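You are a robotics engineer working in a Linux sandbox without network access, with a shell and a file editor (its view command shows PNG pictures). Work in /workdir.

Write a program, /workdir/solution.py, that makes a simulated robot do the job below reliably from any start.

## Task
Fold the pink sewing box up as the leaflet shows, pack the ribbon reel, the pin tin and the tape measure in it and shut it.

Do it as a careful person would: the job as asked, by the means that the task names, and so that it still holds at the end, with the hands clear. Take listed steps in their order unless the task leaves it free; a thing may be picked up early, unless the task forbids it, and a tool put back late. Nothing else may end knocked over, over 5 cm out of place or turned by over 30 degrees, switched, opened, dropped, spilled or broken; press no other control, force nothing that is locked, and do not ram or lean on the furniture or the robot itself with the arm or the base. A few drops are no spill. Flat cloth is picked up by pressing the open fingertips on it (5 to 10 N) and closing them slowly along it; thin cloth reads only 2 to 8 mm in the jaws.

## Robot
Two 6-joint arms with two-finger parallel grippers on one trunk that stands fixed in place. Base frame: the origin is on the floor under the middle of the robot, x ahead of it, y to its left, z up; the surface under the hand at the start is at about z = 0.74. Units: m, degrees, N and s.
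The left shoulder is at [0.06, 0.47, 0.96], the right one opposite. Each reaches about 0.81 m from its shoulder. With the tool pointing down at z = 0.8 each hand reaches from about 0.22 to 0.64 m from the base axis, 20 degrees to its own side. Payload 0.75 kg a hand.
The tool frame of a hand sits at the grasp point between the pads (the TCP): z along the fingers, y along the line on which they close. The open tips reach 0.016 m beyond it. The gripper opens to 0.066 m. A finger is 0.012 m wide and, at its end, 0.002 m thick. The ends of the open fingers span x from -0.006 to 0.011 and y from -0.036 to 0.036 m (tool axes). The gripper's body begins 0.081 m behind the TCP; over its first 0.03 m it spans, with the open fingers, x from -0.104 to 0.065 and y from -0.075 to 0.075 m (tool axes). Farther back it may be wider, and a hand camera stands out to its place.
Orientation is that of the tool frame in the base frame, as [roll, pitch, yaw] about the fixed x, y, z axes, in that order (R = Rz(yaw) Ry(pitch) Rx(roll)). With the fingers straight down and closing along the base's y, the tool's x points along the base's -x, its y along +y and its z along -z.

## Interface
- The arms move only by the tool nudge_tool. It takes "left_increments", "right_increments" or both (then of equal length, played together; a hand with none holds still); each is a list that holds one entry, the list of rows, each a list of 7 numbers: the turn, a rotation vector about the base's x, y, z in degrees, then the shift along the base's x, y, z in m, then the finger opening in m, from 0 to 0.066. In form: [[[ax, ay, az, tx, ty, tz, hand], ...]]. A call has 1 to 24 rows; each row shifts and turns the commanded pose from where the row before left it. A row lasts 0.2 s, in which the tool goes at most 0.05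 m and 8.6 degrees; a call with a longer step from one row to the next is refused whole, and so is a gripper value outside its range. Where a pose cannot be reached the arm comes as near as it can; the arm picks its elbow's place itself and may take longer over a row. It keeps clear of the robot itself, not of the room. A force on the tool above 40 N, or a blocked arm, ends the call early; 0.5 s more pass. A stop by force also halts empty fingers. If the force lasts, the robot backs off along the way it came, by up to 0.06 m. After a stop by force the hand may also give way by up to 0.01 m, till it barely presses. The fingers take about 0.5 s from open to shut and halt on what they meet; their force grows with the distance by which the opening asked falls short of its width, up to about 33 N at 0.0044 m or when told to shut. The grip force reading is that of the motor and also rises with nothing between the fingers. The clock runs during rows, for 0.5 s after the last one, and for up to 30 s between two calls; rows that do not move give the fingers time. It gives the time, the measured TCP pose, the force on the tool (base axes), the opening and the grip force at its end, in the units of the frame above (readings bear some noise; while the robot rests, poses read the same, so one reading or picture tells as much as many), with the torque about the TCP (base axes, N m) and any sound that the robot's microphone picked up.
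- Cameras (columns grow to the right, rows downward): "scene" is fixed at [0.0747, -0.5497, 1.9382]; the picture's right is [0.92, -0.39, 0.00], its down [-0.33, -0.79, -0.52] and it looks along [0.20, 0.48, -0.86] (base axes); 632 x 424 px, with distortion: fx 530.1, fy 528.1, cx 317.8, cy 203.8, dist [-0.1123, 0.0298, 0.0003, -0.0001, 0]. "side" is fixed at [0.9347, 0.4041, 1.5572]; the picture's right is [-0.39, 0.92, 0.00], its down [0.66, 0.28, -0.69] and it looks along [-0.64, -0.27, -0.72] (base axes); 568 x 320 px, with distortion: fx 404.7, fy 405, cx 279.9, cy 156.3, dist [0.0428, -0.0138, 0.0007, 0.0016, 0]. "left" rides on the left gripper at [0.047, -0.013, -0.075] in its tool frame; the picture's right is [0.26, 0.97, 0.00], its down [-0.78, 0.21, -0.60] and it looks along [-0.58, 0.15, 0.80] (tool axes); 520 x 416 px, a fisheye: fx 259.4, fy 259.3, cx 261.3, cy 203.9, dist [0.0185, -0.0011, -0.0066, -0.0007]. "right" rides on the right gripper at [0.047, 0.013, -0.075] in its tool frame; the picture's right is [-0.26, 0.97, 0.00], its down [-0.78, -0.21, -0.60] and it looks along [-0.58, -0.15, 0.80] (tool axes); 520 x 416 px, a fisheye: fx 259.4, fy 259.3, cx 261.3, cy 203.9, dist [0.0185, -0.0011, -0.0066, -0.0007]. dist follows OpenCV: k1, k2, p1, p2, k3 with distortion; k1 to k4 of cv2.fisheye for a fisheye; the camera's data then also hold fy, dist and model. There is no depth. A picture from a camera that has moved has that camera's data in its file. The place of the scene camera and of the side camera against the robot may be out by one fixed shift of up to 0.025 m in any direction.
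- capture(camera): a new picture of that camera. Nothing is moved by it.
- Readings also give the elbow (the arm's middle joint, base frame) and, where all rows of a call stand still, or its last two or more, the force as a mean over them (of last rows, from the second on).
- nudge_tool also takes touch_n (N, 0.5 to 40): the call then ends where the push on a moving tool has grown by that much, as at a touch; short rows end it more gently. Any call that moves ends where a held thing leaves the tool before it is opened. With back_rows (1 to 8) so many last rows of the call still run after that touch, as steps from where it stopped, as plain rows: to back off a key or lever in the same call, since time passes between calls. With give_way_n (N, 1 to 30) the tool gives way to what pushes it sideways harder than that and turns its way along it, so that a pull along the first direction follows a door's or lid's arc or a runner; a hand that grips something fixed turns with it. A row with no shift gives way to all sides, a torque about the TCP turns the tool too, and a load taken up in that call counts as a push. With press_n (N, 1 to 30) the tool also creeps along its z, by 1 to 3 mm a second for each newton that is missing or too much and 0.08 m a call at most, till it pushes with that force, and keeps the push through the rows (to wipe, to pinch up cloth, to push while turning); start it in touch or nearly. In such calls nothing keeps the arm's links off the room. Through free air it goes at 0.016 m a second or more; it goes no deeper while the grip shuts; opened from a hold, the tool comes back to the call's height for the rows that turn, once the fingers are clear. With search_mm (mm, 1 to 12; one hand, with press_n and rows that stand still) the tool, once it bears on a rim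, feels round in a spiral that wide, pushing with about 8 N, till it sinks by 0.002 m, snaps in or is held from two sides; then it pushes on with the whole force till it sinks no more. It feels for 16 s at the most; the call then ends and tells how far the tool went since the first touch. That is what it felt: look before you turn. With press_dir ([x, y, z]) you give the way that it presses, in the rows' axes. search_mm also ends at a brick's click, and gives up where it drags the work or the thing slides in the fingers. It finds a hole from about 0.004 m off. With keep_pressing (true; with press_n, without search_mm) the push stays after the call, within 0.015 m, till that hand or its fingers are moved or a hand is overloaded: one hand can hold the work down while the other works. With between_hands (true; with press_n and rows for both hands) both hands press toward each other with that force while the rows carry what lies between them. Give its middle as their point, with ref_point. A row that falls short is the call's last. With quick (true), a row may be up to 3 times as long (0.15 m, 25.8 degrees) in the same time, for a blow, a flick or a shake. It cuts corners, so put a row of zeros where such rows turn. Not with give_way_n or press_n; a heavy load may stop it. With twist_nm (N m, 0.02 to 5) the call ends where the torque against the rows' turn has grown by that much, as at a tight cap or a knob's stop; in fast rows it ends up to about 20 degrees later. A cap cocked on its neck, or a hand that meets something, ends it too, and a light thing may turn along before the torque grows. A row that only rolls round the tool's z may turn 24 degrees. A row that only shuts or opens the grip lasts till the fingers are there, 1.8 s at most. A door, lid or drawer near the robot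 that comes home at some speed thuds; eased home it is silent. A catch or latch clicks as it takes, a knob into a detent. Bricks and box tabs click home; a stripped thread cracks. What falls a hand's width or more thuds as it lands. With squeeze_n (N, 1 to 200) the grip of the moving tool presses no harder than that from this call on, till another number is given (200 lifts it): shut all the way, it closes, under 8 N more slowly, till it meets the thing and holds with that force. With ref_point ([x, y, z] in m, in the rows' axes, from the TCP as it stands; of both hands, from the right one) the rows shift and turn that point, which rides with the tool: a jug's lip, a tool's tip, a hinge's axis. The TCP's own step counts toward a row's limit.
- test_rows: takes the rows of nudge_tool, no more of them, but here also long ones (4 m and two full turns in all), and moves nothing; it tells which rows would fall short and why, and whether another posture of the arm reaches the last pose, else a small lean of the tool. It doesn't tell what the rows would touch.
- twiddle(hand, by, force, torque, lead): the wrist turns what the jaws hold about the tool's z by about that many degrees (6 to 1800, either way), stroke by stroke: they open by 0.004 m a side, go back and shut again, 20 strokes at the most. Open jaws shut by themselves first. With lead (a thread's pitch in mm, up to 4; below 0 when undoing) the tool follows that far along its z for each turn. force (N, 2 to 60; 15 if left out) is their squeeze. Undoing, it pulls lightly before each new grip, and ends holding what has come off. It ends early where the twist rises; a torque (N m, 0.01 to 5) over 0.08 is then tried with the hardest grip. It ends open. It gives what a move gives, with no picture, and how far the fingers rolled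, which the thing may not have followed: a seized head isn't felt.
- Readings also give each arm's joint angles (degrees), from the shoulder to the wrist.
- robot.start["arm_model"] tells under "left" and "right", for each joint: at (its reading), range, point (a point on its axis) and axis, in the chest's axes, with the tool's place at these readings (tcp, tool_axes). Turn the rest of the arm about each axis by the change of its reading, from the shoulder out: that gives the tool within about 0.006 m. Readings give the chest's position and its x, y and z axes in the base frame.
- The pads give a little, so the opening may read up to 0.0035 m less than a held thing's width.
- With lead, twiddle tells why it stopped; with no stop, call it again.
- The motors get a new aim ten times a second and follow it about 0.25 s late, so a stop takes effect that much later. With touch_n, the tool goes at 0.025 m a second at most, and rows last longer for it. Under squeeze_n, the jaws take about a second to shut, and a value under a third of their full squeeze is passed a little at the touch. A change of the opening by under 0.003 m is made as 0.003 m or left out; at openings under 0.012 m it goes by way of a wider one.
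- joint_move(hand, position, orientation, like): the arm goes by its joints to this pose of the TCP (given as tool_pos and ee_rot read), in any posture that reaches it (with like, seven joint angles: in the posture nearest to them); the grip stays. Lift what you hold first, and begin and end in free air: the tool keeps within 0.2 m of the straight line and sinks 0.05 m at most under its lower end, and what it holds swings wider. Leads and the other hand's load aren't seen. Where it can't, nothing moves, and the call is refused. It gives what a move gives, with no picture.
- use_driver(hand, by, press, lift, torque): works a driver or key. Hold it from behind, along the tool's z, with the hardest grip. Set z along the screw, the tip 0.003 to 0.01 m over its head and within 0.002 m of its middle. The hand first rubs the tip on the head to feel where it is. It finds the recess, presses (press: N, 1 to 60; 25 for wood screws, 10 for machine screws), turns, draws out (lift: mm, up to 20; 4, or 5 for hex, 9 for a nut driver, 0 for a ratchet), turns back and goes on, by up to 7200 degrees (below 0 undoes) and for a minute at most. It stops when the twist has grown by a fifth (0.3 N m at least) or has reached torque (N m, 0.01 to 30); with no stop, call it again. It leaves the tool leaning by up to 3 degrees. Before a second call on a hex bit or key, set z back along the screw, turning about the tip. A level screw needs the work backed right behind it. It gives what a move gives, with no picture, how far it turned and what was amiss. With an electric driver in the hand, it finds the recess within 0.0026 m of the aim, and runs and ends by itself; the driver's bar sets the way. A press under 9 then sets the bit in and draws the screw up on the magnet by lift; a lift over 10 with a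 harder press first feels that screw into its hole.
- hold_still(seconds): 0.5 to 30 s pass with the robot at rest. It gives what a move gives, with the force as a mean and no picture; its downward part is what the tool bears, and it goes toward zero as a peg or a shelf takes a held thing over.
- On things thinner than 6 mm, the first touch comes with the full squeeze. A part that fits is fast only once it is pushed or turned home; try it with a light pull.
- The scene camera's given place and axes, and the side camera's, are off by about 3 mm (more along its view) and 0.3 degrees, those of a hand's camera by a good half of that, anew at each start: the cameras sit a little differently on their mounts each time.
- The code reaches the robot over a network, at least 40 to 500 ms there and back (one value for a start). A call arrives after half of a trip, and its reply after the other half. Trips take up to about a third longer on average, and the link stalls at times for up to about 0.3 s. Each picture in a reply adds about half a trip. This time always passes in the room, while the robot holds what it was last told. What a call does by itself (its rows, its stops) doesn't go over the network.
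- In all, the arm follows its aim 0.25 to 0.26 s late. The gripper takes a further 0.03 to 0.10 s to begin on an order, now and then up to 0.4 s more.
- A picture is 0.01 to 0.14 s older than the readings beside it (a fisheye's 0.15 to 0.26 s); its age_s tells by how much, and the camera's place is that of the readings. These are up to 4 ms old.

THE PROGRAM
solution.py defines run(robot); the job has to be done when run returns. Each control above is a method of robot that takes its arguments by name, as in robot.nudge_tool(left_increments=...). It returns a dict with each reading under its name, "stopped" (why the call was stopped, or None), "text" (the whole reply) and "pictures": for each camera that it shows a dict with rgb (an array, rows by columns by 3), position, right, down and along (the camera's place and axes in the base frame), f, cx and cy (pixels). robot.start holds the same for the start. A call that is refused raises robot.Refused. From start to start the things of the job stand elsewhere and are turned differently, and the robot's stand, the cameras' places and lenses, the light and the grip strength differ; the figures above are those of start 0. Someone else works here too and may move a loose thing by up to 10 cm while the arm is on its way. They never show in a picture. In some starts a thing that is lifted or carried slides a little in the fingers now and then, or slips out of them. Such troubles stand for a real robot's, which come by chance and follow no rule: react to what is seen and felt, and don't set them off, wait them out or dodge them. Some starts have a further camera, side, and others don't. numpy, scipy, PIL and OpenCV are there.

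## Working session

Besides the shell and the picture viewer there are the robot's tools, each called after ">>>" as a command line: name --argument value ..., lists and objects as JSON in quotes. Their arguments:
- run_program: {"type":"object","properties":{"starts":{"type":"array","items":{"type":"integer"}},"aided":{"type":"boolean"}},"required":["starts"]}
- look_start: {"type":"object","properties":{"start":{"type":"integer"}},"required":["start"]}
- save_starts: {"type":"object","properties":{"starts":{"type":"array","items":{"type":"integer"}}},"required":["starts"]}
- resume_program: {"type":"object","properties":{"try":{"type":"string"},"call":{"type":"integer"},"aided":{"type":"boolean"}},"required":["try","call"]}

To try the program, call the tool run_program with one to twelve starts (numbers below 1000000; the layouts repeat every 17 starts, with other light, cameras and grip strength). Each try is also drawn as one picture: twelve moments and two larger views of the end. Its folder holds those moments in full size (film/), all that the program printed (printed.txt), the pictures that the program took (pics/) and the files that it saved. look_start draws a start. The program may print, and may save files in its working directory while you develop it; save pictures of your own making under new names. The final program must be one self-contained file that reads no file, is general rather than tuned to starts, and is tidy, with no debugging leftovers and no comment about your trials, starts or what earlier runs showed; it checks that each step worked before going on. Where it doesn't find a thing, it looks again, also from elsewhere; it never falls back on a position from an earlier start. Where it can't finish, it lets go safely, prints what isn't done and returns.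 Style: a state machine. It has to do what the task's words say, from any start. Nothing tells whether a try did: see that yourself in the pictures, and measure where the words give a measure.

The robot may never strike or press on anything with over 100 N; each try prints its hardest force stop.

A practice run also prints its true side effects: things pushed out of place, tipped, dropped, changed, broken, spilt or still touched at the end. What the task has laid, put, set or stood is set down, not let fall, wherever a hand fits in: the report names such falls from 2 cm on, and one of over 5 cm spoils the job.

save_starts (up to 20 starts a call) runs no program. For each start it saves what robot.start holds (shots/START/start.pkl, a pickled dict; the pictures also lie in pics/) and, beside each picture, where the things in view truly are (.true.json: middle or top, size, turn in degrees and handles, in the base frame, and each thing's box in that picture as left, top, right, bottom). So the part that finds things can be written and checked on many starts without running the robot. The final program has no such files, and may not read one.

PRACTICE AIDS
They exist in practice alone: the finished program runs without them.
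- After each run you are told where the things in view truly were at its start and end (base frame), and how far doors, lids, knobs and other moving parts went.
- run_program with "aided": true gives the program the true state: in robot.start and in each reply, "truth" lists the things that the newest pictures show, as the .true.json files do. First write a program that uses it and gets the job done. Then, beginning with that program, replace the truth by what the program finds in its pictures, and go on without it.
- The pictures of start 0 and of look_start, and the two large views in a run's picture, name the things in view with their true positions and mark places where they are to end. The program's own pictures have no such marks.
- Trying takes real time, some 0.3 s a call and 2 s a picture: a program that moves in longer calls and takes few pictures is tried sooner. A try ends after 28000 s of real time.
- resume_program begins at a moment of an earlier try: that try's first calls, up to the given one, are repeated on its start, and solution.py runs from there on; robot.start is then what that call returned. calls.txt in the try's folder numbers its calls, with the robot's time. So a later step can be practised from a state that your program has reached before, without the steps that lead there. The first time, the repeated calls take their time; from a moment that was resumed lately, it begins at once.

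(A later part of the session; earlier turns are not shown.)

```bash
cd /workdir && sed -n 255,476p src/d_job.py
```

```text
        self.move('left', pose(*grip, 96, force=-4 * UP, rows=3), still=3)
        self.move('left', pose(*grip, 88, force=SLACK), dict(gap=0.035, rows=3), pose(*grip, 88, 40))
        self.look({side: 86})

    def front_edge(self):
        self.park('right')
        edge = Edge(self, 'right', [(0, -200.5), (-15, -200.5)], -90, 24, [(10, 0), (-20, 60), (-122, 84)],
                    FRONT + both('front ear'))
        self.hold_down('left', [(0, 20), (0, 40), (0, 60)], 0.04, edge.poses, 20)
        edge.land()
        return edge

    def kink(self):
        """Lifts the front edge by friction and pushes it in. The crease at the top of the front wall buckles."""
        width, harder = 104, 1 + 0.12 * min(self.tries['kink',] - 1, 4)
        stops = [(5, 104, 10), (10, 104, 9), (14, 104, 7), (17, 104, 6), (20.5, 103, 6), (24, 100.5, 5.5), (27, 97, 5)]
        edge = self.front_edge()
        edge.bear_on(10 * harder)
        edge.move(*[edge.arc(width, angle, radius, newtons * harder, step=0.004) for angle, radius, newtons in stops],
                  dict(rows=4))
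        edge.move(edge.arc(width, 18, 101, 4, step=0.006), edge.arc(width, 10, 104, 2, step=0.006),
                  edge.at(12, 20, force=SLACK), edge.at(12, 90), brace=0)
        self.lift_off('left')
        self.look({'top': 16})

    def front(self):
        """Slips a finger under the raised edge and lifts the front wall upright."""
        edge, angles = self.front_edge(), self.box.angles

        def under(front, strain, inward, **more):
            box = self.box.folded({'front': front, 'top': angles['top'] + 12 * strain, 'inner': angles['inner'] + 8 * strain})
            _, v, z = box.local(box.on('inner', 0, -200.5, 0))
            slope = max(90 - edge.stance[1], sum(box.angles[name] for name in FRONT))
            return edge.at(-200.5 - v - 17 * cos(slope), max(z - 17 * sin(slope), 0), force=edge.push(front, inward, 2), **more)

        edge.move(edge.at(-8, 0, step=0.003, force=-edge.outward - UP))
        edge.move(under(0, 0.5, 2, step=0.005), under(12, 1, 2, step=0.005),
                  *[under(front, 1, 0, step=0.01) for front in (30, 50, 70, 87)], dict(rows=10))
        edge.move(*[under(*stop, 0, step=0.02) for stop in ((70, 0.5), (50, 0), (30, 0))], edge.at(0, 60, force=SLACK))
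        self.lift_off('left')
        self.look({'front': 46, 'top': angles['top']})

    def knee(self):
        """Pinches the inner wall and bends it over. Bearing down on the raised wall puts the bend in the outer crease."""
        behind, spot = self.box.axes[:, 1], self.box.local(self.box.on('inner', 0, -185))
        low = np.degrees(np.arcsin(np.clip((spot[2] - 40) / 49.2, 0.3, 0.9)))

        def bent(front, slope):
            inner = min((slope - front) / 2, 17)
            return self.box.folded({'front': front, 'top': slope - front - inner, 'inner': inner})

        def pose(u, tilt, flip, front, slope, push, lift, back=0, **more):
            way = bent(front, slope).pinch('inner', u, -185, 90 - tilt, flip, back, **more)
            return shifted(way, (push * behind + lift * UP) * MM)

        # The slopes of the front wall and of the inner wall, and how many mm the hand is behind and above its place.
        astride = (low, 90, spot[1] - self.box.local(bent(low, 90).on('inner', 0, -185))[1] + 4, 0)
        rise = [(low, 90, 3, 0), (62, 98, 3, 5), (76, 114, 3, 5), (82, 124, 3, 5)]
        fall = [(78, 126, 3, 2), (60, 127, 3, 2), (40, 127, 6, 2), (12, 126, 9, 2)]
        options = [(0.25 * tilt + 0.2 * abs(u - 0.3 * tilt), u, tilt, flip)
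                   for u in (-10, 0, 10) for tilt in range(0, 41, 5) for flip in (1, -1)]
        grip = self.room('left', skip=FRONT).choose(options, lambda *grip: [
            pose(*grip, *astride, gap=0.06), *[pose(*grip, *stop, gap=0) for stop in rise + fall]])
        self.arrive('left', pose(*grip, *astride, 25, gap=0.06))
        self.move('left', pose(*grip, *astride), pose(*grip, *rise[0]), step=0.01)
        self.grip_card('left')
        self.move('left', *[pose(*grip, *stop) for stop in rise], step=0.008, turn=4, still=1)
        for stop, newtons in zip(fall, (7, 7, 3, 3)):
            self.move('left', pose(*grip, *stop, force=2 * behind - newtons * UP, rows=3), step=0.008, turn=4)
        self.move('left', dict(rows=12), pose(*grip, 16, 110, 9, 0, force=SLACK), pose(*grip, 28, 90, 9, 0),
                  dict(gap=0.04, rows=3), pose(*grip, 28, 90, 9, 0, 30))
        self.box = self.box.moved([*self.box.at(0, 9, 0)[:2], self.box.place[2]]).folded({'inner': 6})
        self.look({'front': 28, 'top': 55})

    def wrap(self):
        """Folds the front wall over the ears between the open fingers, and presses the tabs into their slots."""
        def pose(flattest, tilt, u, angle, height, out, gap, **more):
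            spot = self.box.local(self.box.folded({'front': angle}).on('front', u, -96.5 - height, 0))
            way = self.on_front_wall(tilt, *spot, min(out, flattest), gap=gap * MM, **more)
            across = way['R'][:, 1]
            return shifted(way, gap / 2 * MM * across * np.sign(across @ self.box.axes[:, 1]))

        # The front wall's angle, the outer fingertip's way up it, the hand's lean and the gap.
        astride = [(15, 72, 55, 44), (22, 50, 55, 44), (35, 41, 55, 44)]
        upright = [(55, 39, 55, 44), (72, 39, 55, 46), (86, 39, 52, 56)]
        over = [(86, 39, 38, 46), (86, 39, 15, 37), (86, 37, 2, 34), (87, 30, 2, 32)]
        down = [(89, 20, 2, 30), (90, 7, 2, 30)]

        def poses(*stance):
            return [pose(*stance, *stop) for stop in astride + upright + over + down]

        options = [(0.3 * (55 - flattest) + 0.1 * abs(tilt - 15) + 0.05 * abs(u), flattest, tilt, u)
                   for flattest in (55, 51, 47) for tilt in range(0, 41, 5) for u in (0, -20)]
        stance = self.room('right', skip=FRONT + both('front ear')).choose(options, poses)
        self.hold_down('left', [(0, 55), (0, 70), (20, 70), (0, 82)], 0.03, poses(*stance), 12)
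        first, inward = pose(*stance, *astride[0]), self.box.axes[:, 1]
        self.arrive('right', shifted(first, -0.02 * first['R'][:, 2]))
        for part, force in ((astride, SLACK), (upright, 3 * inward), (over, inward - 6 * UP), (down, inward - 6 * UP)):
            self.move('right', *[pose(*stance, *stop, force=force) for stop in part], step=0.007, turn=4, still=2)
            if part is over and self.arms['right'].error()[2] > 0.014:
                raise Fault('the inner wall did not turn over')
        self.clench(*stance[1:], pose(*stance, *down[-1], force=-3 * UP, step=0.004))
        self.press_tabs(*stance[1:])
        self.lift_off('left')
        self.latched = FRONT + both('side') + both('front ear')
        self.look()

    def clench(self, tilt, u, low):
        """Squeezes the inner wall against the front wall at its foot."""
        for attempt in range(5):
            if attempt:
                self.move('right', dict(gap=0.03, rows=2), low, still=1)
            for newtons in (4, 7, 10):
                if self.tips('right', 0, 6)[2] - self.touch['right'] > 11:
                    self.move('right', dict(afresh=True, force=-newtons * UP), still=2)
            z = self.tips('right', 0, 6)[2] - self.touch['right']
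            self.move('right', self.on_front_wall(tilt, u, -90, z, 2, gap=0.012, rows=3, force=SLACK), dict(gap=0), still=4)
            if 0.006 < self.rig.opening('right') < 0.0098:
                return
            if self.rig.opening('right') > 0.0135:
                self.move('right', self.on_front_wall(tilt, u, -91, z, 9), turn=2, still=3)
        raise Fault('the inner wall did not come home')

    def press_tabs(self, tilt, u):
        """Slides a light pinch down the wall until the tabs click, and keeps hold of the wall."""
        spot = tilt, u, self.tips('right', 0, 6)[1]
        for squeeze in (12, 16, 9, 20):
            self.move('right', dict(gap=0.02, rows=2, force=SLACK), self.on_front_wall(*spot, 24), still=1, squeeze_n=200)
            self.grip_card('right')
            self.move('right', dict(gap=0, rows=3, force=-4 * UP), self.on_front_wall(*spot, 5, force=-16 * UP),
                      step=0.003, still=5, squeeze_n=squeeze)
            self.ease('right')
            if self.rig.clicks:
                break
        else:
            raise Fault('the tabs did not click home')
        self.move('right', dict(gap=0.025, rows=2, force=SLACK), squeeze_n=200)
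        self.go('right', self.on_front_wall(*spot, 18))
        self.busy.add('right')
        self.grip_card('right')
        self.move('right', dict(force=-8 * UP, rows=2))

    def back(self):
        """Tips the box so that a finger gets under the flap, and lifts lid and back wall upright."""
        width = 274
        self.steady()
        edge = Edge(self, 'left', [(0, 370.5), (25, 370.5), (50, 370.5)], 90, 36,
                    [(15, 22), (-26, 22), (-80, 195), (-280, 255)], LID)
        (place, tool), pivot = self.arms['right'].pose(), self.box.at(0, -98, 0)
        tip = about(self.box.axes[:, 0], 7.5)
        self.move('right', dict(p=pivot + tip @ (place - pivot), R=tip @ tool, force=-3 * UP), turn=3, still=1)
        self.arrive('left', edge.at(14, 22), CLEAR + 0.04)
        edge.move(edge.at(-26, 22, step=0.01))
        self.rig.move({'left': [edge.ramp(width, angle, 20, 2, rows=3) for angle in (18, 24, 30)],
                       'right': [dict(p=place, R=tool, rows=7, force=-8 * UP)]})
        edge.move(*[edge.ramp(width, angle, 20, 1) for angle in np.linspace(40, 106, 8)], dict(rows=18))
        edge.move(*[edge.ramp(width, angle, 20, 0, step=0.035) for angle in (90, 75, 60, 45)],
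                  edge.at(-55, 185, force=SLACK), edge.at(-70, 280))
        self.look({'back': 39, 'lid': 8})

    def wing(self, k):
        """Pinches a wing of the lid and twists it over, with a second grip if one cannot go all the way."""
        wing, slant, furthest = ('wing', k), 36, 151
        self.steady()
        angles = self.box.angles
        begin = angles[wing]

        def pose(turn, flip, angle, lift=0, back=0, **more):
            box = self.box.folded({wing: angle, 'back': angles['back'] + lift})
            return box.pinch(wing, 114 * k, 296, -90 - k * turn, flip, back, **more)

        def twist(turn, flip, lift, first, last, **more):
            """The lid is lifted meanwhile, so that the wrist need not pass through its straight posture."""
            return [pose(turn, flip, angle, lift * np.clip((angle - begin) / 20, 0, 1), **more)
                    for angle in np.linspace(first, last, int(abs(last - first) / 16) + 2)]

        def poses(turn, flip, lift):
            return ([pose(turn, flip, begin, 0, back, gap=0.05) for back in (35, 0)]
                    + twist(turn, flip, lift, begin, 100, gap=0.01) + twist(slant, flip, lift, 55, furthest, gap=0.01))

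        options = [(2 * (turn < slant) + 0.2 * (slant - turn) + 0.2 * abs(lift), turn, flip, lift)
                   for turn in range(0, slant + 1, 6) for flip in (1, -1) for lift in (0, 6, -6, 12, -12)]
        turn, flip, lift = self.room('left', skip=LID).choose(options, poses)
        self.arrive('left', pose(turn, flip, begin, 0, 35, gap=0.05))
        self.go('left', pose(turn, flip, begin), step=0.015)
        self.grip_card('left')
        if turn < slant:
            self.move('left', *twist(turn, flip, lift, begin, 100), turn=7)
            self.go('left', pose(turn, flip, 80, lift), pose(turn, flip, 55), dict(gap=0.022, rows=2), pose(slant, flip, 55))
            self.grip_card('left')
            begin = 55
        self.move('left', *twist(slant, flip, lift, begin, 130), *twist(slant, flip, lift, 140, furthest, rows=4), turn=7)
        self.rig.wait(5)
        self.move('left', *twist(slant, flip, lift, furthest, 100), pose(slant, flip, 88),
                  dict(gap=0.02, rows=3), pose(slant, flip, 88, 0, 40), turn=8)
        self.look({wing: 86, 'flap': angles['flap'] - 5})

    def flap(self):
        """Pinches the flap and twists it over. It stays short of square, so that its spring holds the lid shut."""
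        self.steady()
        angles, furthest = self.box.angles, 122

        def pose(flip, lowest, angle, part, back=0, **more):
            box = self.box.folded({'flap': angle, 'back': angles['back'] + part * (lowest - angles['back']),
                                   'lid': angles['lid'] + 3 * part})
            return box.pinch('flap', 0, 354, -90, flip, back, **more)

        def twist(*grip, **more):
            return [pose(*grip, angles['flap'] + part * (furthest - angles['flap']), part, **more)
                    for part in np.linspace(0, 1, 9)]

        options = [(0.1 * abs(lowest - 22) + (flip > 0), flip, lowest) for lowest in range(10, 40, 4) for flip in (1, -1)]
        grip = self.room('left', skip=LID).choose(
            options, lambda *grip: [pose(*grip, angles['flap'], 0, 35, gap=0.05)] + twist(*grip, gap=0.01)[::2])
        self.arrive('left', pose(*grip, angles['flap'], 0, 35, gap=0.05))
        self.go('left', twist(*grip)[0], step=0.015)
        self.grip_card('left')
        self.move('left', *twist(*grip), dict(rows=15), turn=7)
        self.move('left', pose(*grip, 98, 0.5), pose(*grip, 72, 0), dict(gap=0.02, rows=3), pose(*grip, 72, 0, 35), turn=8)
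        self.look({'flap': 70, 'back': angles['back']})

    def plan_carry(self, name):
```

```bash
cd /workdir && cat src/c_bench.py
```

```text
# ---------------------------------------------------------------- what all steps share

WORLD = Box((0, 0, 0))
CLEAR = TABLE + 0.1
SIDE_HEIGHT = 49.5
FREE_AHEAD = 0.215  # from the middle of the blank, as it is found, toward the leaflet


class Bench:
    """The robot, what it knows of the things on the table, and its basic moves."""

    def __init__(self, robot):
        self.rig = Rig(robot)
        self.arms, self.cameras = self.rig.arms, Cameras(self.rig)
        self.box, self.places, self.homes, self.packed = None, {}, {}, []
        self.touch = dict.fromkeys(HANDS, 3.0)  # the height (mm) that a hand reads when it is on the table
        self.busy, self.latched = set(), []

    def move(self, hand, *ways, **options):
        self.rig.move({hand: list(ways)}, **options)

    def go(self, hand, *ways, **options):
        self.rig.go({hand: list(ways)}, **options)

    def tips(self, hand, y=0, x=0):
        place, tool = self.arms[hand].pose()
        return self.box.local(place + tool @ [x, y, 0] * MM)

    def room(self, hand, other_hand=None, skip=(), folds=()):
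        """The room left by the other hand's poses, by all things but those to skip, and by the folds to come."""
        if other_hand is None:
            other_hand = [self.arms[name].waypoint() for name in self.busy - {hand}]
        things = np.vstack([self.box.folded(fold).cloud(skip) for fold in ({}, *folds)] + [
            footprint(name, place, TABLE + (TRAY_RIM if name == 'tray' else TRAY_FLOOR + NOTION_HEIGHT))
            for name, place in self.places.items() if name not in skip])
        return Room(self.arms[hand], things[things[:, 2] > TABLE + 0.008], other_hand, self.homes['box'][0] + FREE_AHEAD)

    def route(self, hand, way, lowest=CLEAR):
        return self.room(hand, [self.arms[OTHER[hand]].waypoint()]).route(way, lowest)

    def arrive(self, hand, way, lowest=CLEAR):
        self.go(hand, *self.route(hand, way, lowest), step=0.04, turn=8)

    def travel(self, goals):
        """Takes the hands that are not yet there to their goals, with no great precision."""
        def away(way, here):
            return length(way['p'] - here['p']) + abs(way['gap'] - here['gap']) + length(way['R'] - here['R']) / 10

        ways = {hand: self.route(hand, way, CLEAR + 0.03)[:2] for hand, way in goals.items()
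                if away(way, self.arms[hand].waypoint()) > 0.02}
        if ways:
            self.rig.move(ways, step=0.045, turn=8, still=1)

    def parking(self, hand):
        side = MIRROR[hand]
        place = [0.38, self.box.place[1] + 0.3, TABLE + 0.27] if hand == 'left' else [0.38, -0.27, TABLE + 0.22]
        return dict(p=np.array(place), R=WORLD.leaning(8, -110 * side), gap=OPEN)

    def park(self, *hands):
        self.travel({hand: self.parking(hand) for hand in hands})

    def vantage(self, hand, target, azimuth=180, distance=0.36):
        """A pose from which the hand's camera, on the side of that azimuth, sees the target past the fingers."""
        side = MIRROR[hand]

        def pose(tilt, lean, reach):
            tool = self.box.leaning(tilt, lean, azimuth - lean)
            camera = target - reach * tool @ [-0.265, -0.066 * side, 0.96]
            return dict(p=camera - tool @ [0.047, 0.013 * side, -0.091], R=tool, gap=OPEN)

        lean = bearing(*(SHOULDER[hand] - target)[:2]) - self.box.place[2]
        options = [(0.2 * tilt + 100 * less, tilt, lean, distance - less)
                   for tilt in range(0, 41, 5) for less in (0, 0.03, 0.06)]
        return pose(*self.room(hand).choose(options, lambda *option: [pose(*option)]))

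    def views(self, hands=HANDS):
        fixed = [name for name, pose in self.cameras.fixed.items() if pose]
        return [self.cameras.view(name) for name in (*hands, *fixed)]

    def measure(self, views, expect, upset=False):
        """The best fit of the box. Creases that were just worked, or that fit badly, are tried at other angles too."""
        def fit(box, doubt, loose=()):
            free = {name: 4 for name, angle in box.angles.items() if abs(angle) > 4}
            return self.cameras.outline.fit(views, box, {**free, **dict.fromkeys((*expect, *loose), 12)}, doubt)

        guess = self.box.folded({**dict.fromkeys(self.latched, 90), **expect})
        best = fit(guess, (0.008, 0.008, 3))
        if best.share < 0.7:
            best = max(best, fit(find_box(views, guess, 0.12, 30)[1], (0.008, 0.008, 3)), key=lambda found: found.merit)
        for name in PANELS:
            others = [expect[name] - 15, expect[name] + 15] if name in expect else []
            if name in best.doubtful and name not in self.latched:
                others += [*range(-20, 111, 26)] if upset or name in expect else [*guess.angles[name] + np.array([-24, 24])]
            for other in others:
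                trial = fit(best.box.folded({name: other}), (0.003, 0.003, 1), [name])
                if trial.merit > best.merit + 4 and trial.box.cloud()[:, 2].min() > TABLE - 0.004:
                    best = trial
        return best

    def look(self, expect=None, upset=False):
        """Measures the box's place and creases from above, if need be from several sides."""
        expect = expect or {}
        guess = self.box.folded(expect)
        lid_up = 20 < guess.angles['back'] + guess.angles['lid'] < 90
        target = guess.on('lid', 0, 215) if lid_up else guess.at(0, 0, 20)
        for azimuth in (100, 150, 180) if lid_up else (180, 140, 100):
            goals = {hand: self.parking(hand) for hand in ('right',) if hand not in self.busy}
            self.travel(goals)
            self.travel({'left': self.vantage('left', target, azimuth)})
            fit = self.measure(self.views(), expect, upset)
            if fit.share > 0.55 and fit.found > 80:
                self.box = fit.box
                return
        raise Fault('the box was not made out')

    def glance(self, hand):
        """Follows a small move of the box, with the hands where they are."""
        fit = self.cameras.outline.fit(self.views([hand]), self.box, {}, (0.005, 0.005, 2))
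        if fit.share < 0.45 or length(fit.box.origin - self.box.origin) > 0.015:
            raise Fault('the box has moved')
        self.box = fit.box

    def hold_down(self, hand, spots, gap, other_hand, newtons, folds=()):
        """Presses the box on the table at one of the spots, out of the way of the other hand and of the folds."""
        def pose(u, v, tilt, azimuth):
            return tip_at(self.box.at(u, v, CARD), self.box.leaning(tilt, azimuth), 0, 6 * (tilt > 0), gap=gap)

        options = [(rank + (tilt - 16) ** 2 / 120 + 0.04 * abs(turn), *spot, tilt, self.box.toward(hand) + turn)
                   for rank, spot in enumerate(spots) for tilt in range(0, 55, 6) for turn in range(-60, 61, 15)]
        arm, room = self.arms[hand], self.room(hand, other_hand, folds=folds)
        way = pose(*room.choose(options, lambda *option: [pose(*option)]))
        self.arrive(hand, shifted(way, 0.014 * UP))
        self.busy.add(hand)
        self.move(hand, dict(way, step=0.005), dict(force=-3 * UP), still=1)
        arm.aim = arm.solve(np.array([*way['p'][:2], arm.pose()[0][2] - MM]), way['R'])
        self.move(hand, dict(force=-newtons * UP, rows=2), still=1)
        self.glance(hand)

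    def tow(self, hand, path):
        """Presses the fingertips on what lies under them and drags it along."""
        way = path[-1]['p'] - path[0]['p']
        force = 5 * way / max(length(way), 0.005) - 10 * UP
        self.move(hand, dict(path[0], step=0.005), still=1)
        if self.arms[hand].error()[2] > 0.011:
            raise Fault('something is in the way of the fingers')
        self.move(hand, dict(force=-10 * UP, rows=3), *[dict(way, force=force, step=0.01) for way in path[1:]],
                  dict(force=-5 * UP), turn=2, still=1)
        self.lift_off(hand)

    def ease(self, hand):
        """Takes the push off a hand where it is."""
        self.arms[hand].aim = self.arms[hand].q
        self.move(hand, dict(force=SLACK, rows=2), still=1)

    def lift_off(self, hand):
        here = self.arms[hand].waypoint()
        self.move(hand, dict(force=SLACK, rows=2), shifted(here, 0.02 * UP, step=0.008), raised(here, CLEAR))
        self.busy.discard(hand)

    def grip_card(self, hand):
        self.move(hand, dict(gap=0, rows=3), still=2)
        if self.rig.opening(hand) < 0.001:
            raise Fault(f'the {hand} hand missed the card')

    def on_front_wall(self, tilt, u, v, z, out=0, **more):
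        """Waypoint of the right hand astride the front wall, its wrist leaning out from the box."""
        tool = about(self.box.axes[:, 0], out) @ self.box.leaning(tilt, 180)
        return tip_at(self.box.at(u, v, z + self.touch['right']), tool, 0, 6, **more)

    def steady(self):
        """The right hand takes hold of the finished front wall."""
        if 'right' in self.busy:
            return
        self.park('left')
        options = [(0.1 * abs(tilt - 15) + 0.05 * abs(u), tilt, u, -93.5) for tilt in range(0, 51, 5) for u in (0, -25)]
        spot = self.room('right', skip=FRONT + both('front ear')).choose(
            options, lambda *spot: [self.on_front_wall(*spot, 20, gap=0.03)])
        self.arrive('right', self.on_front_wall(*spot, 65, gap=0.04))
        self.go('right', self.on_front_wall(*spot, 20), step=0.012)
        self.busy.add('right')
        self.grip_card('right')
        self.move('right', dict(force=-8 * UP, rows=2))

    def let_go(self, hand):
        """Opens the hand, draws it back along its fingers and takes it up."""
        self.ease(hand)
        here = dict(self.arms[hand].waypoint(), gap=max(self.arms[hand].gap, self.rig.opening(hand) + 0.02))
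        back = shifted(here, -0.035 * here['R'][:, 2], step=0.012)
        self.move(hand, dict(here, rows=3), back, raised(back, CLEAR), still=1, squeeze_n=200)
        self.arms[hand].learn_bias()
        self.busy.discard(hand)


class Edge:
    """One fingertip of an open hand at an edge of the card. s is mm outward from the edge, z is mm up."""

    def __init__(self, bench, hand, spots, azimuth, out, track, skip=()):
        """Picks a spot and an attitude, leaning out by about out, in which the hand can follow the track."""
        self.bench, self.hand, self.azimuth = bench, hand, azimuth
        self.bias = np.zeros(2)

        def poses(*stance):
            self.stance = stance
            return [self.at(s, z) for s, z in track]

        options = [(rank + 0.4 * abs(lean - out) + 0.5 * max(12 - lean, 0) + 0.06 * abs(tilt - 20), spot, lean, tilt, side)
                   for rank, spot in enumerate(spots) for lean in out + np.array([8, 0, -4, -8, -12])
                   for tilt in range(0, 53, 4) for side in (90, -90)]
        self.poses = poses(*bench.room(hand, skip=skip).choose(options, poses))

    @property
    def outward(self):
        return self.bench.box.axes @ heading(self.azimuth)

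    def fingertip(self):
        _, out, tilt, side = self.stance
        tool = about(np.cross(UP, self.outward), out) @ self.bench.box.leaning(tilt, self.azimuth + side)
        return tool, OPEN / 2 / MM * np.sign(tool[:, 1] @ self.outward), 6 * (tilt > 0)

    def at(self, s, z, **more):
        point = self.bench.box.at(*self.stance[0], z + self.bias[1]) + (s + self.bias[0]) * MM * self.outward
        return tip_at(point, *self.fingertip(), gap=OPEN, **more)

    def now(self):
        u, v, z = self.bench.tips(self.hand, *self.fingertip()[1:]) - [*self.stance[0], 0]
        return np.array([heading(self.azimuth)[:2] @ [u, v], z]) - self.bias

    def push(self, angle, inward, onward):
        return -inward * self.outward + onward * (cos(angle) * UP - sin(angle) * self.outward)

    def arc(self, width, angle, radius, inward, onward=0, **more):
        """The fingertip at that radius on the back of a panel of that width which stands at the angle."""
        s, z = radius * cos(angle) + CARD / 2 * sin(angle) - width, radius * sin(angle) + CARD / 2 * (1 - cos(angle))
        return self.at(s, z, force=self.push(angle, inward, onward), **more)

    def ramp(self, width, angle, depth, inward, **more):
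        """The panel's edge lying on the finger's face, that far from its tip."""
        out = self.stance[1]
        s, z = width * (cos(angle) - 1) - depth * sin(out), CARD / 2 + width * sin(angle) - depth * cos(out)
        return self.at(s, z, force=self.push(angle, inward, 1.5), **more)

    def move(self, *ways, brace=None):
        """With brace, the hand that holds the box leans against the push with so many newtons."""
        ways, other = {self.hand: list(ways)}, OTHER[self.hand]
        if brace is not None:
            ways[other] = [dict(force=brace * self.outward + self.bench.arms[other].force[2] * UP, rows=3)]
        self.bench.rig.move(ways, still=1)

    def land(self):
        """Sets the fingertip on the table beside the edge and notes the height that it reads there."""
        self.bench.arrive(self.hand, self.at(10, 14))
        self.bench.move(self.hand, self.at(10, -3, step=0.004), still=2)
        if not -3 < self.now()[1] < 11:
            raise Fault('the fingertip did not find the table')
        self.bias[1] = self.bench.touch[self.hand] = self.now()[1]

    def bear_on(self, newtons):
        """Pushes on the cut edge, hard enough to lift it by friction."""
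        self.move(self.at(10, 0, force=-2 * UP), self.at(0, 0, step=0.003),
                  self.at(0, 0, force=-newtons * self.outward - UP, rows=3), brace=0.6 * newtons)
        self.bias[0] += self.now()[0]
```

```bash
cd /workdir && cat sec.sh; X=zzz ./sec.sh 054_start55 'wrap|recover' | cut -c1-330 | head -70
```

```text
#!/bin/bash
# sec.sh RUN_START 'step regex' [nth]: prints the log of a step, without arrivals
awk -v pat="$2" -v nth="${3:-0}" '/^== /{p=0; if ($0 ~ "s "pat) {n++; p=(nth==0||n==nth)}} p' /workdir/runs/$1/out.txt | grep -vE "${X:-arrive<|travel<|choose vantage|hold_down<|lift_off<|glance}" | sed -E "s/time_s.*//; s/found [0-9]* cpu [0-9.]*//; s/: the force on the tool.*//; s/ cpu [0-9.]+//; ${S:-}" | cut -c1-${W:-190}
== call 356 610s wrap 
   choose wrap:1457 right [55 15 -20] 11 straight 
   choose hold_down<wrap:1458 left [0 70 12 119] 6 hand 
  357 615s arrive<hold_down<wrap:1458 |L [4 66 18] e[1 1 0] F[1 -3 4] w30.6 ||
  358 617s hold_down<wrap:1458 |L [3 64 6] e[0 -1 1] F[-6 11 9] w30.4 ||
  359 618s hold_down<wrap:1458 |L [3 64 5] e[0 -1 1] F[2 0 17] w30.4 ||
  glance v131 [ 1.5 -1.4  0.1] vs truth [2.  0.5 0.3]
  363 623s arrive<wrap:1460 |L [2 65 5] e[0 -2 1] F[2 -1 17] w30.6 |R [-20 -170 56] e[-1 1 3] F[-6 -4 6] w42.9 ||
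  364 624s arrive<wrap:1460 |L [2 65 5] e[0 -2 1] F[2 0 16] w30.6 |R [-19 -172 52] e[0 -1 -1] F[-8 -2 5] w42.9 ||
  365 625s arrive<wrap:1460 |L [2 65 5] e[0 -2 1] F[2 0 17] w30.6 |R [-19 -170 54] e[0 1 1] F[8 4 -8] w42.9 ||
  366 628s wrap:1462 |L [2 65 5] e[0 -2 1] F[2 0 16] w30.6 |R [-12 -122 47] e[2 -2 0] F[-1 -3 -8] w42.8 || fr:66 to:58 f+:84
  367 631s wrap:1462 |L [2 65 5] e[0 -2 1] F[1 0 16] w30.6 |R [-15 -84 65] e[-1 0 -3] F[-1 -5 -9] w56.2 || fr:84 to:54 f+:88
  369 637s wrap:1462 |L [2 65 5] e[1 -2 1] F[1 0 18] w30.6 |R [-18 -83 34] e[-3 0 -4] F[-5 -8 7] w31.9 || fr:88 to:97 in:38 s+:90 s-:90
   !! STOP 370 
   !! STOP 371 
  371 640s wrap:1462 |L [6 61 6] e[0 0 0] F[1 1 3] w30.2 |R [-11 -86 13] e[0 0 0] F[3 1 0] w31.0 || box+[6 -4 1] in:56
  371 640s wrap:1462 |L [6 61 6] e[0 0 0] F[1 1 3] w30.2 |R [-11 -86 13] e[0 0 0] F[3 1 0] w31.0 ||
   !! FAULT wrap stopped in row 3 (left hand)
== call 371 640s recover 
   !! STOP 372 
  372 642s ease<let_go<recover:1768 |L [8 58 6] e[0 0 0] F[1 1 4] w30.2 || box+[2 -2 -1]
   !! FAULT recover stopped in row 3 (left hand)
== call 372 642s recover 
   !! STOP 373 
  373 643s ease<let_go<recover:1768 |L [14 51 7] e[0 0 0] F[-2 2 4] w30.2 || box+[5 -4 0]
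   !! FAULT recover stopped in row 3 (left hand)
== call 373 643s recover 
  374 644s ease<let_go<recover:1768 |L [19 43 7] e[5 -8 1] F[-11 22 27] w29.6 || box+[4 -4 0]
  375 648s let_go<recover:1768 |L [8 53 84] e[0 -5 -16] F[-1 1 -7] w49.4 || box+[-6 5 0]
  376 649s ease<let_go<recover:1768 |R [5 -90 17] e[11 2 5] F[-6 -7 -1] w30.4 || box+[11 3 1]
  377 652s let_go<recover:1768 |R [-8 -91 91] e[7 2 -9] F[-1 0 -7] w50.7 || box+[-7 15 -2] fr:51 to:56 in:31 s+:87 f+:85 s-:88
  378 655s travel<look<recover:1770 |R [-29 -323 222] e[1 0 2] F[12 5 0] w63.8 ||
   choose vantage<look<recover:1770 left [5 119 0] 35 reach 
  379 658s travel<look<recover:1770 |L [-58 8 270] e[1 0 -2] F[-1 3 1] w65.9 ||
  LOOK 17 v134 share 0.88  (383 64 6.2) d(2 1 0.2) fr:54/51 to:74/56 in:0/31 s+:86/87 f+:84/85 b+:90/90 s-:90/88 f-:89/89 b-:87/88
== call 397 676s wrap 
   choose wrap:1457 right [55 15 -20] 11 straight 
   choose hold_down<wrap:1458 left [0 70 12 120] 6 hand 
  398 681s arrive<hold_down<wrap:1458 |L [2 65 17] e[-1 0 -1] F[1 -2 4] w30.2 ||
  399 682s arrive<hold_down<wrap:1458 |L [2 65 18] e[-1 1 0] F[-6 9 3] w30.2 ||
  400 683s hold_down<wrap:1458 |L [5 64 6] e[2 -1 2] F[-4 6 7] w30.2 ||
  401 685s hold_down<wrap:1458 |L [5 64 6] e[2 -1 1] F[-4 3 16] w30.2 ||
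  glance v145 [ 0.1 -0.7  0.1] vs truth [ 2.2 -0.3  0. ]
  405 690s arrive<wrap:1460 |L [5 64 6] e[2 -1 1] F[-4 3 15] w30.2 |R [-19 -173 54] e[0 -3 1] F[-8 -3 6] w45.8 ||
  406 691s arrive<wrap:1460 |L [5 64 6] e[2 -1 1] F[-3 4 16] w30.2 |R [-19 -171 52] e[0 0 -1] F[-8 -5 6] w45.8 ||
  407 694s wrap:1462 |L [5 64 6] e[2 -1 1] F[-3 2 15] w30.2 |R [-14 -118 46] e[1 1 -1] F[-2 -3 -6] w45.8 || fr:58
  408 697s wrap:1462 |L [5 64 6] e[2 -1 1] F[-2 2 17] w30.2 |R [-17 -82 64] e[-3 2 -4] F[-1 -6 -9] w56.8 || fr:84 f+:89
  410 703s wrap:1462 |L [5 65 6] e[2 -1 1] F[-2 0 16] w30.2 |R [-19 -83 31] e[-5 1 -7] F[-3 -6 5] w32.1 || fr:87 to:88 in:53 s+:90
  411 705s wrap:1462 |L [5 64 6] e[2 -1 1] F[-2 1 15] w30.2 |R [-21 -83 7] e[-7 0 -8] F[-5 -7 6] w29.5 || to:96 in:60 s-:90
  412 707s clench<wrap:1465 |L [5 65 5] e[2 -1 1] F[-2 1 17] w30.2 |R [-19 -83 8] e[-5 7 0] F[-2 6 12] w24.3 || to:93 in:67
  413 709s clench<wrap:1465 |L [6 65 6] e[3 -1 1] F[-1 1 18] w30.2 |R [-18 -88 7] e[-4 3 0] F[5 11 -4] w14.4 || to:72 in:101
  414 711s clench<wrap:1465 |L [6 65 6] e[3 -1 1] F[-2 1 18] w30.2 |R [-15 -84 10] e[-1 0 -5] F[-9 -11 3] w30.0 ||
  415 714s clench<wrap:1465 |L [6 66 6] e[3 0 1] F[-1 1 18] w30.2 |R [-12 -90 9] e[2 0 -1] F[6 9 0] w8.6 || box+[2 2 0] fr:90 in:109
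  416 715s press_tabs<wrap:1466 |L [6 66 6] e[3 0 1] F[-2 1 17] w30.2 |R [-13 -88 28] e[1 2 -2] F[-2 -3 -6] w19.8 || to:70
  417 717s grip_card<press_tabs<wrap:1466 |L [6 66 6] e[4 0 1] F[0 2 17] w30.2 |R [-12 -90 28] e[2 1 -2] F[2 3 0] w8.4 ||
   !! SOUND 418 heard: click, click
  418 720s press_tabs<wrap:1466 |L [6 66 6] e[4 0 1] F[-3 5 13] w30.2 |R [-13 -90 8] e[1 0 -3] F[5 6 17] w8.7 || to:81 in:100
  419 722s ease<press_tabs<wrap:1466 |L [6 66 6] e[4 0 1] F[-3 6 14] w30.2 |R [-13 -90 8] e[0 0 0] F[-5 -7 9] w8.7 ||
  420 723s press_tabs<wrap:1466 |L [6 66 6] e[3 0 1] F[-3 4 15] w30.2 |R [-12 -90 9] e[1 1 1] F[4 5 -4] w24.7 ||
  421 724s press_tabs<wrap:1466 |L [6 66 6] e[3 0 1] F[-3 5 15] w30.2 |R [-13 -90 23] e[1 1 -1] F[7 8 -7] w24.7 ||
  422 725s press_tabs<wrap:1466 |L [6 66 6] e[3 0 1] F[-3 5 15] w30.2 |R [-13 -90 25] e[1 1 1] F[11 13 -5] w24.7 ||
  423 726s press_tabs<wrap:1466 |L [6 66 6] e[3 0 1] F[-4 6 14] w30.2 |R [-15 -91 23] e[0 0 -1] F[9 11 -6] w24.7 ||
  424 728s grip_card<press_tabs<wrap:1466 |L [6 66 6] e[3 0 1] F[-3 6 13] w30.2 |R [-15 -91 24] e[-1 0 0] F[-11 -14 6] w8.6 ||
  425 729s press_tabs<wrap:1466 |L [6 66 6] e[3 0 1] F[-2 4 13] w30.2 |R [-15 -91 24] e[-1 0 0] F[-7 -10 14] w8.6 ||
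  426 731s lift_off<wrap:1467 |L [6 65 102] e[3 0 2] F[-1 1 -6] w30.2 |R [-15 -91 24] e[-1 0 0] F[-9 -9 15] w8.6 ||
   choose vantage<look<wrap:1469 left [5 120 0] 17 hand 
  427 734s travel<look<wrap:1469 |L [-55 7 272] e[4 -2 0] F[-6 14 -7] w65.7 |R [-15 -91 24] e[-1 0 0] F[-9 -9 14] w8.6 ||
  LOOK 19 v148 share 0.83  (372 55 7.7) d(2 1 0.7) fr:90/90 to:91/81 in:91/100 s+:89/89 f+:89/90 b+:90/90 s-:90/89 f-:90/90 b-:86/88
```

```bash
cd /workdir && ls runs/054_start55; grep -n -E "^ *(369|37[0-5])\b" runs/054_start55/calls.txt | cut -c1-600; grep -n -A0 -E "STOP 37[0-3]" runs/054_start55/out.txt | cut -c1-900; cat dev/harness.py | head -80
```

```text
calls.txt
film
film.png
out.txt
pics
printed.txt
solution.py
states.pkl
views.pkl
369:369 637.0 s nudge_tool
370:370 639.3 s nudge_tool
371:371 640.4 s nudge_tool
372:372 641.6 s nudge_tool
373:373 642.8 s nudge_tool
374:374 644.0 s nudge_tool
375:375 647.5 s nudge_tool
336:   !! STOP 370 time_s: 639.3 | left_tool_pos: [0.3587, 0.1177, 0.76] | left_ee_rot: [179.3, 12.1, 123.7] | left_wrist_force: [-0.3, 1.0, 5.0] | left_mean force: [1.19, 0.4, 18.59] | left_moment: [0.15, -0.01, -0.06] | left_opening: 0.0306 | left_grip_force: 0.1 | left_joint angles: [49.4, 3
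337:   !! STOP 371 time_s: 640.4 | left_tool_pos: [0.3621, 0.1145, 0.7604] | left_ee_rot: [178.6, 13.3, 123.9] | left_wrist_force: [0.7, 0.6, 3.1] | left_mean force: [-8.17, 12.18, 31.51] | left_moment: [-0.08, -0.04, -0.06] | left_opening: 0.0302 | left_grip_force: 0.1 | left_joint angles: [49
--
342:   !! STOP 372 time_s: 641.6 | left_tool_pos: [0.3648, 0.1114, 0.7607] | left_ee_rot: [177.5, 13.8, 123.4] | left_wrist_force: [0.5, 0.9, 3.8] | left_moment: [-0.01, 0.02, -0.13] | left_opening: 0.0302 | left_grip_force: 0.1 | left_joint angles: [50.0, 34.3, 0.0, 102.9, -1.9, 28.9, -4.7] | 
--
346:   !! STOP 373 time_s: 642.8 | left_tool_pos: [0.3704, 0.1052, 0.7612] | left_ee_rot: [176.1, 15.5, 123.0] | left_wrist_force: [-1.8, 2.1, 3.7] | left_mean force: [-11.48, 16.6, 26.81] | left_moment: [-0.16, -0.09, -0.1] | left_opening: 0.0302 | left_grip_force: 0.0 | left_joint angles: [50


# ================================================================ development harness (never in the final build)
import base64 as _b64, pickle as _pk, sys as _sys, time as _time, traceback as _tb, copy as _copy, zlib as _z
np.set_printoptions(precision=1, suppress=True, linewidth=250)
_NAMES = {'front wall': 'front', 'wall top': 'top', 'inner wall': 'inner', 'back wall': 'back', 'lid': 'lid', 'lid flap': 'flap'}
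for _k, _n in ((-1, 'left'), (1, 'right')):
    _NAMES.update({_n + ' side': ('side', _k), _n + ' front ear': ('front ear', _k), _n + ' back ear': ('back ear', _k), _n + ' lid wing': ('wing', _k)})
_STEPS = 'calibrate survey slide crease side ears square kink front knee wrap drag clear back wing flap pack shut recover'.split()
class _D: n = 0; out = []; truth = {}; fresh = set(); views = []; looks = []; states = {}; job = None; mock = False; t = 0; state = ''; last = None; cpu = 0; stop = None
def _short(n): return n[:2] if isinstance(n, str) else n[0][0] + '-+'[n[1] > 0]
def _P(*a): _D.out.append(' '.join(str(x) for x in a))
def _tbox():
    b = _D.truth.get('pink sewing box')
    if b is None: return None
    ang = {_NAMES[n[16:]]: t['now'] for n, t in _D.truth.items() if n[16:] in _NAMES}
    return Box((*b['centre'][:2], b['yaw']), ang)
def _bs(b, ref=None):
    if b is None: return ''
    fresh = {_NAMES[n[16:]] for n in _D.fresh if n[16:] in _NAMES}
    s = '(%.0f %.0f %.1f)' % (b.place[0] * 1e3, b.place[1] * 1e3, b.place[2])
    if ref is not None: s += ' d(%.0f %.0f %.1f)' % tuple((b.place - ref.place) * [1e3, 1e3, 1])
    for n, a in b.angles.items():
        if abs(a) > 2.5 or ref is not None and abs(ref.angles[n]) > 2.5:
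            s += ' %s%.0f' % (_short(n) + ':', a) + ('' if ref is None else ('/' if n in fresh else '?') + '%.0f' % ref.angles[n])
    return s
class _Counted:
    def __init__(s, r): s.r = r; s.start = r.start; s.Refused = r.Refused; s.see(r.start)
    def see(s, rep):
        for t in rep.get('truth') or []: _D.truth[t['name']] = t; _D.fresh.add(t['name'])
        if 'left_tool_pos' in rep: _D.last = {k: v for k, v in rep.items() if k not in ('pictures', 'arm_model', 'truth')}
        _D.t = rep.get('time_s', _D.t)
    def __getattr__(s, k):
        f = getattr(s.r, k)
        def call(*a, **kw):
            _D.n += 1
            if k != 'capture': _D.fresh = set()
            rep = f(*a, **kw); s.see(rep)
            if rep.get('stopped'): _P('   !! STOP', _D.n, rep['text'][:260].replace('\n', ' | '))
            heard = re.search(r'[^\n.]*heard[^\n.]*', rep.get('text', ''))
            if heard: _P('   !! SOUND', _D.n, heard[0][-80:])
            return rep
        return call
def _where():
    f, o = _sys._getframe(2), []
    while f and f.f_code.co_name not in ('run', '_step'):
        if f.f_code.co_name not in ('move', 'go', '_move', '_log'): o.append('%s:%d' % (f.f_code.co_name, f.f_lineno))
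        f = f.f_back
    return '<'.join([x.split(':')[0] for x in o[:-1]] + o[-1:])
_move0 = Rig.move
def _move(s, ways, *a, **k):
    w = _where(); _D.where = w
    try: _move0(s, ways, *a, **k)
    finally:
        job, t = _D.job, _tbox(); o = '  %d %.0fs %s' % (_D.n, _D.t, w)
        for h in HANDS:
            if h in ways or h in job.busy:
                b = job.box or WORLD; arm = s.arms[h]
                o += ' |%s %s e%s F%s w%.1f' % (h[0].upper(), b.local(arm.pose()[0]).round().astype(int), (arm.error() @ b.axes * 1e3).round().astype(int), (np.array(s.reply[h + '_wrist_force']) @ b.axes).round().astype(int), s.opening(h) * 1e3)
        if t is not None and not _D.mock:
            p = getattr(_D, 'prev', t); d = (t.place - p.place) * [1e3, 1e3, 1]; o += ' ||'
            if np.abs(d).max() > 1.1: o += ' box+%s' % d.round().astype(int)
            if _D.truth['pink sewing box'].get('tilt', 0) > 1: o += ' tilt%s' % _D.truth['pink sewing box']['tilt']
            o += ''.join(' %s:%.0f' % (_short(n), x) for n, x in t.angles.items() if abs(x - p.angles[n]) > 2)
            _D.prev = Box(t.place if np.abs(d).max() > 1.1 else p.place, {n: x if abs(x - p.angles[n]) > 2 else p.angles[n] for n, x in t.angles.items()})
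        _P(re.sub(r'\[ +', '[', re.sub(r'(?<=\S)  +', ' ', o)))
Rig.move = _move
_view0 = Cameras.view
def _view(s, name):
    v = _view0(s, name); v.number = len(_D.views)
    lens = {k: x for k, x in v.lens.items() if k != 'rgb'}
    _D.views.append(dict(call=_D.n, cam=name, state=_D.state, where=_where(), lens=lens, png=cv2.imencode('.png', np.asarray(v.lens['rgb']))[1], pose=(v.origin, v.axes), doubt=v.doubt, white=v.white, clear=cv2.imencode('.png', np.uint8(v.clear))[1], truth=dict(_D.truth), fresh=set(_D.fresh), q={h: (a.q, a.offset, a.gap) for h, a in s.rig.arms.items()}))
    return v
Cameras.view = _view
def _wrap(cls, name, after):
    f = getattr(cls, name)
    def _log(s, *a, **k):
        first, before, t0 = len(_D.views), getattr(s, 'box', None), _time.process_time()
        r = f(s, *a, **k); after(s, r, first, before, _time.process_time() - t0, *a, **k); return r
    setattr(cls, name, _log)
```

```bash
cd /workdir && grep -n -E "STOP 37[0-3]" runs/054_start55/out.txt | cut -c1-900; grep -n FAULT runs/054_start55/out.txt | cut -c1-600; cat runs/054_start55/printed.txt | cut -c1-500 | head -20; sed -n 80,200p dev/harness.py | cut -c1-260
```

```text
336:   !! STOP 370 time_s: 639.3 | left_tool_pos: [0.3587, 0.1177, 0.76] | left_ee_rot: [179.3, 12.1, 123.7] | left_wrist_force: [-0.3, 1.0, 5.0] | left_mean force: [1.19, 0.4, 18.59] | left_moment: [0.15, -0.01, -0.06] | left_opening: 0.0306 | left_grip_force: 0.1 | left_joint angles: [49.4, 3
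337:   !! STOP 371 time_s: 640.4 | left_tool_pos: [0.3621, 0.1145, 0.7604] | left_ee_rot: [178.6, 13.3, 123.9] | left_wrist_force: [0.7, 0.6, 3.1] | left_mean force: [-8.17, 12.18, 31.51] | left_moment: [-0.08, -0.04, -0.06] | left_opening: 0.0302 | left_grip_force: 0.1 | left_joint angles: [49
342:   !! STOP 372 time_s: 641.6 | left_tool_pos: [0.3648, 0.1114, 0.7607] | left_ee_rot: [177.5, 13.8, 123.4] | left_wrist_force: [0.5, 0.9, 3.8] | left_moment: [-0.01, 0.02, -0.13] | left_opening: 0.0302 | left_grip_force: 0.1 | left_joint angles: [50.0, 34.3, 0.0, 102.9, -1.9, 28.9, -4.7] | 
346:   !! STOP 373 time_s: 642.8 | left_tool_pos: [0.3704, 0.1052, 0.7612] | left_ee_rot: [176.1, 15.5, 123.0] | left_wrist_force: [-1.8, 2.1, 3.7] | left_mean force: [-11.48, 16.6, 26.81] | left_moment: [-0.16, -0.09, -0.1] | left_opening: 0.0302 | left_grip_force: 0.0 | left_joint angles: [50
340:   !! FAULT wrap stopped in row 3 (left hand): the force on the tool passed its limit at 40 N (the readings are from after the stop); the commanded pose is now the measured one [1462, 866, 1924, 246, 1924, 243]
344:   !! FAULT recover stopped in row 3 (left hand): the force on the tool passed its limit at 40 N (the readings are from after the stop); the commanded pose is now the measured one [1768, 1032, 999, 866, 1924, 243]
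348:   !! FAULT recover stopped in row 3 (left hand): the force on the tool passed its limit at 40 N (the readings are from after the stop); the commanded pose is now the measured one [1768, 1032, 999, 866, 1924, 243]
wrap: stopped in row 3 (left hand): the force on the tool passed its limit at 40 N (the readings are from after the stop); the commanded pose is now the measured one
recover: stopped in row 3 (left hand): the force on the tool passed its limit at 40 N (the readings are from after the stop); the commanded pose is now the measured one
recover: stopped in row 3 (left hand): the force on the tool passed its limit at 40 N (the readings are from after the stop); the commanded pose is now the measured one
The box is folded, packed and shut.
    setattr(cls, name, _log)
def _measured(s, fit, first, before, cpu, views, expect, *a, **k):
    _P('  LOOK %d v%d share %.2f found %d cpu %.1f' % (len(_D.looks), views[0].number, fit.share, fit.found, cpu), _bs(fit.box, _tbox()))
    _D.looks.append(dict(views=[v.number for v in views], before=(before.place, before.angles), expect=expect, after=(fit.box.place, fit.box.angles), state=_D.state))
_wrap(Bench, 'measure', _measured)
_wrap(Bench, 'glance', lambda s, r, first, before, cpu, *a, **k: _D.mock or _P('  glance v%d' % first, (s.box.place - before.place) * [1e3, 1e3, 1], 'vs truth', '' if _tbox() is None else (s.box.place - _tbox().place) * [1e3, 1e3, 1]))
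_wrap(Cameras, 'sight', lambda s, r, first, before, cpu, hand, *a: _P('  sight v%d' % first, hand, len(s.sightings), 'discord %.1f' % s.discord, np.degrees(s.errors[hand][:6]), _bs(r, _tbox())))
_choose0 = Room.choose
def _choose(s, options, poses, *a, **k):
    w = _where(); t0 = _time.process_time()
    try: r = _choose0(s, options, poses, *a, **k)
    except Fault:
        if options:
            rank = sorted([(min((v, n) for way in poses(*o[1:]) for n, v in s.margins(way).items()), o[1:]) for o in options[::max(1, len(options) // 150)]], key=lambda x: -x[0][0])
            _P('   !! NOROOM', w, [(round(m[0]), m[1], _tidy(o)) for m, o in rank[:3]])
        raise
    cpu = _time.process_time() - t0; m = min((v, n) for way in poses(*r) for n, v in s.margins(way).items())
    _P('   choose', w, s.arm.hand, _tidy(r), '%.0f %s' % m, 'cpu %.1f' % cpu, '!! TIGHT' * bool(m[0] < 2)); return r
def _tidy(o): return str([np.round(x).astype(int).tolist() for x in o]).replace(',', '')
Room.choose = _choose
_find0 = find_thing
def find_thing(name, view, middle, reach, *a, **k):
    r = _find0(name, view, middle, reach, *a, **k); t = _D.truth.get(name.replace('tray', 'notions tray'))
    _P('  find', name, 'v%d' % view.number, None if r is None else r * [1e3, 1e3, 1], 'truth', t and (np.array(t['centre']) * 1e3, t['yaw'], t.get('tilt'))); return r
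class _Stop(Exception): pass
def _snapshot(job):
    return _copy.deepcopy(dict(n=_D.n, job={k: v for k, v in job.__dict__.items() if k not in ('rig', 'arms', 'cameras', 'box')}, box=job.box and (job.box.place, job.box.angles), arms={h: a.__dict__ for h, a in job.arms.items()},
                cameras={k: v for k, v in job.cameras.__dict__.items() if k not in ('rig', 'outline')}, clicks=job.rig.clicks, truth=_D.truth, last=_D.last))
def _stepper(name):
    f = getattr(Job, name)
    def _step(job, *a):
        if _sys._getframe(1).f_code.co_name != 'run': return f(job, *a)
        _D.state = ' '.join(map(str, (name, *a))); snap = _snapshot(job); snap['job']['tries'][(name, *a)] -= 1; _D.states[_D.n] = snap
        _P('== call %d %.0fs %s' % (_D.n, _D.t, _D.state), job.goal * [1e3, 1e3, 1] if name in ('slide', 'drag', 'clear') else '')
        if name == _UNTIL or name == 'recover' and job.tries['recover',] > _FAULTS: raise _Stop
        try: return f(job, *a)
        except Fault as e: _P('   !! FAULT', _D.state, e, [x.lineno for x in _tb.extract_tb(e.__traceback__)][1:]); raise
    setattr(Job, name, _step)
for _n in _STEPS:
    if hasattr(Job, _n): _stepper(_n)
_init0 = Job.__init__
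def _init(job, robot):
    st = _pk.loads(_z.decompress(_b64.b64decode(_RESUME))) if _RESUME else None
    if st:
        if 'left_tool_pos' not in robot.start: robot.start.update(st['last'])
        robot.start.setdefault('pictures', {})
    _init0(job, robot); _D.job = job
    if st:
        _D.n = st['n']; job.__dict__.update(st['job']); job.box = st['box'] and Box(*st['box']); job.cameras.__dict__.update(st['cameras']); job.rig.clicks = st['clicks']; _D.truth = {**st['truth'], **_D.truth}
        for h, a in job.arms.items(): a.__dict__.update(st['arms'][h])
Job.__init__ = _init
_run0 = run
def run(robot):
    try: _run0(_Counted(robot))
    except _Stop: _P('stopped for development')
    except Exception: _P('   !! CRASH', _tb.format_exc()); print(_tb.format_exc()[-200:])
    _P('== end call %d %.0fs cpu %.0f' % (_D.n, _D.t, _time.process_time()), _bs(_tbox()))
    open('out.txt', 'w').write('\n'.join(_D.out) + '\n')
    if not _D.mock:
        _pk.dump(dict(views=_D.views, looks=_D.looks), open('views.pkl', 'wb')); _pk.dump(_D.states, open('states.pkl', 'wb'))
```

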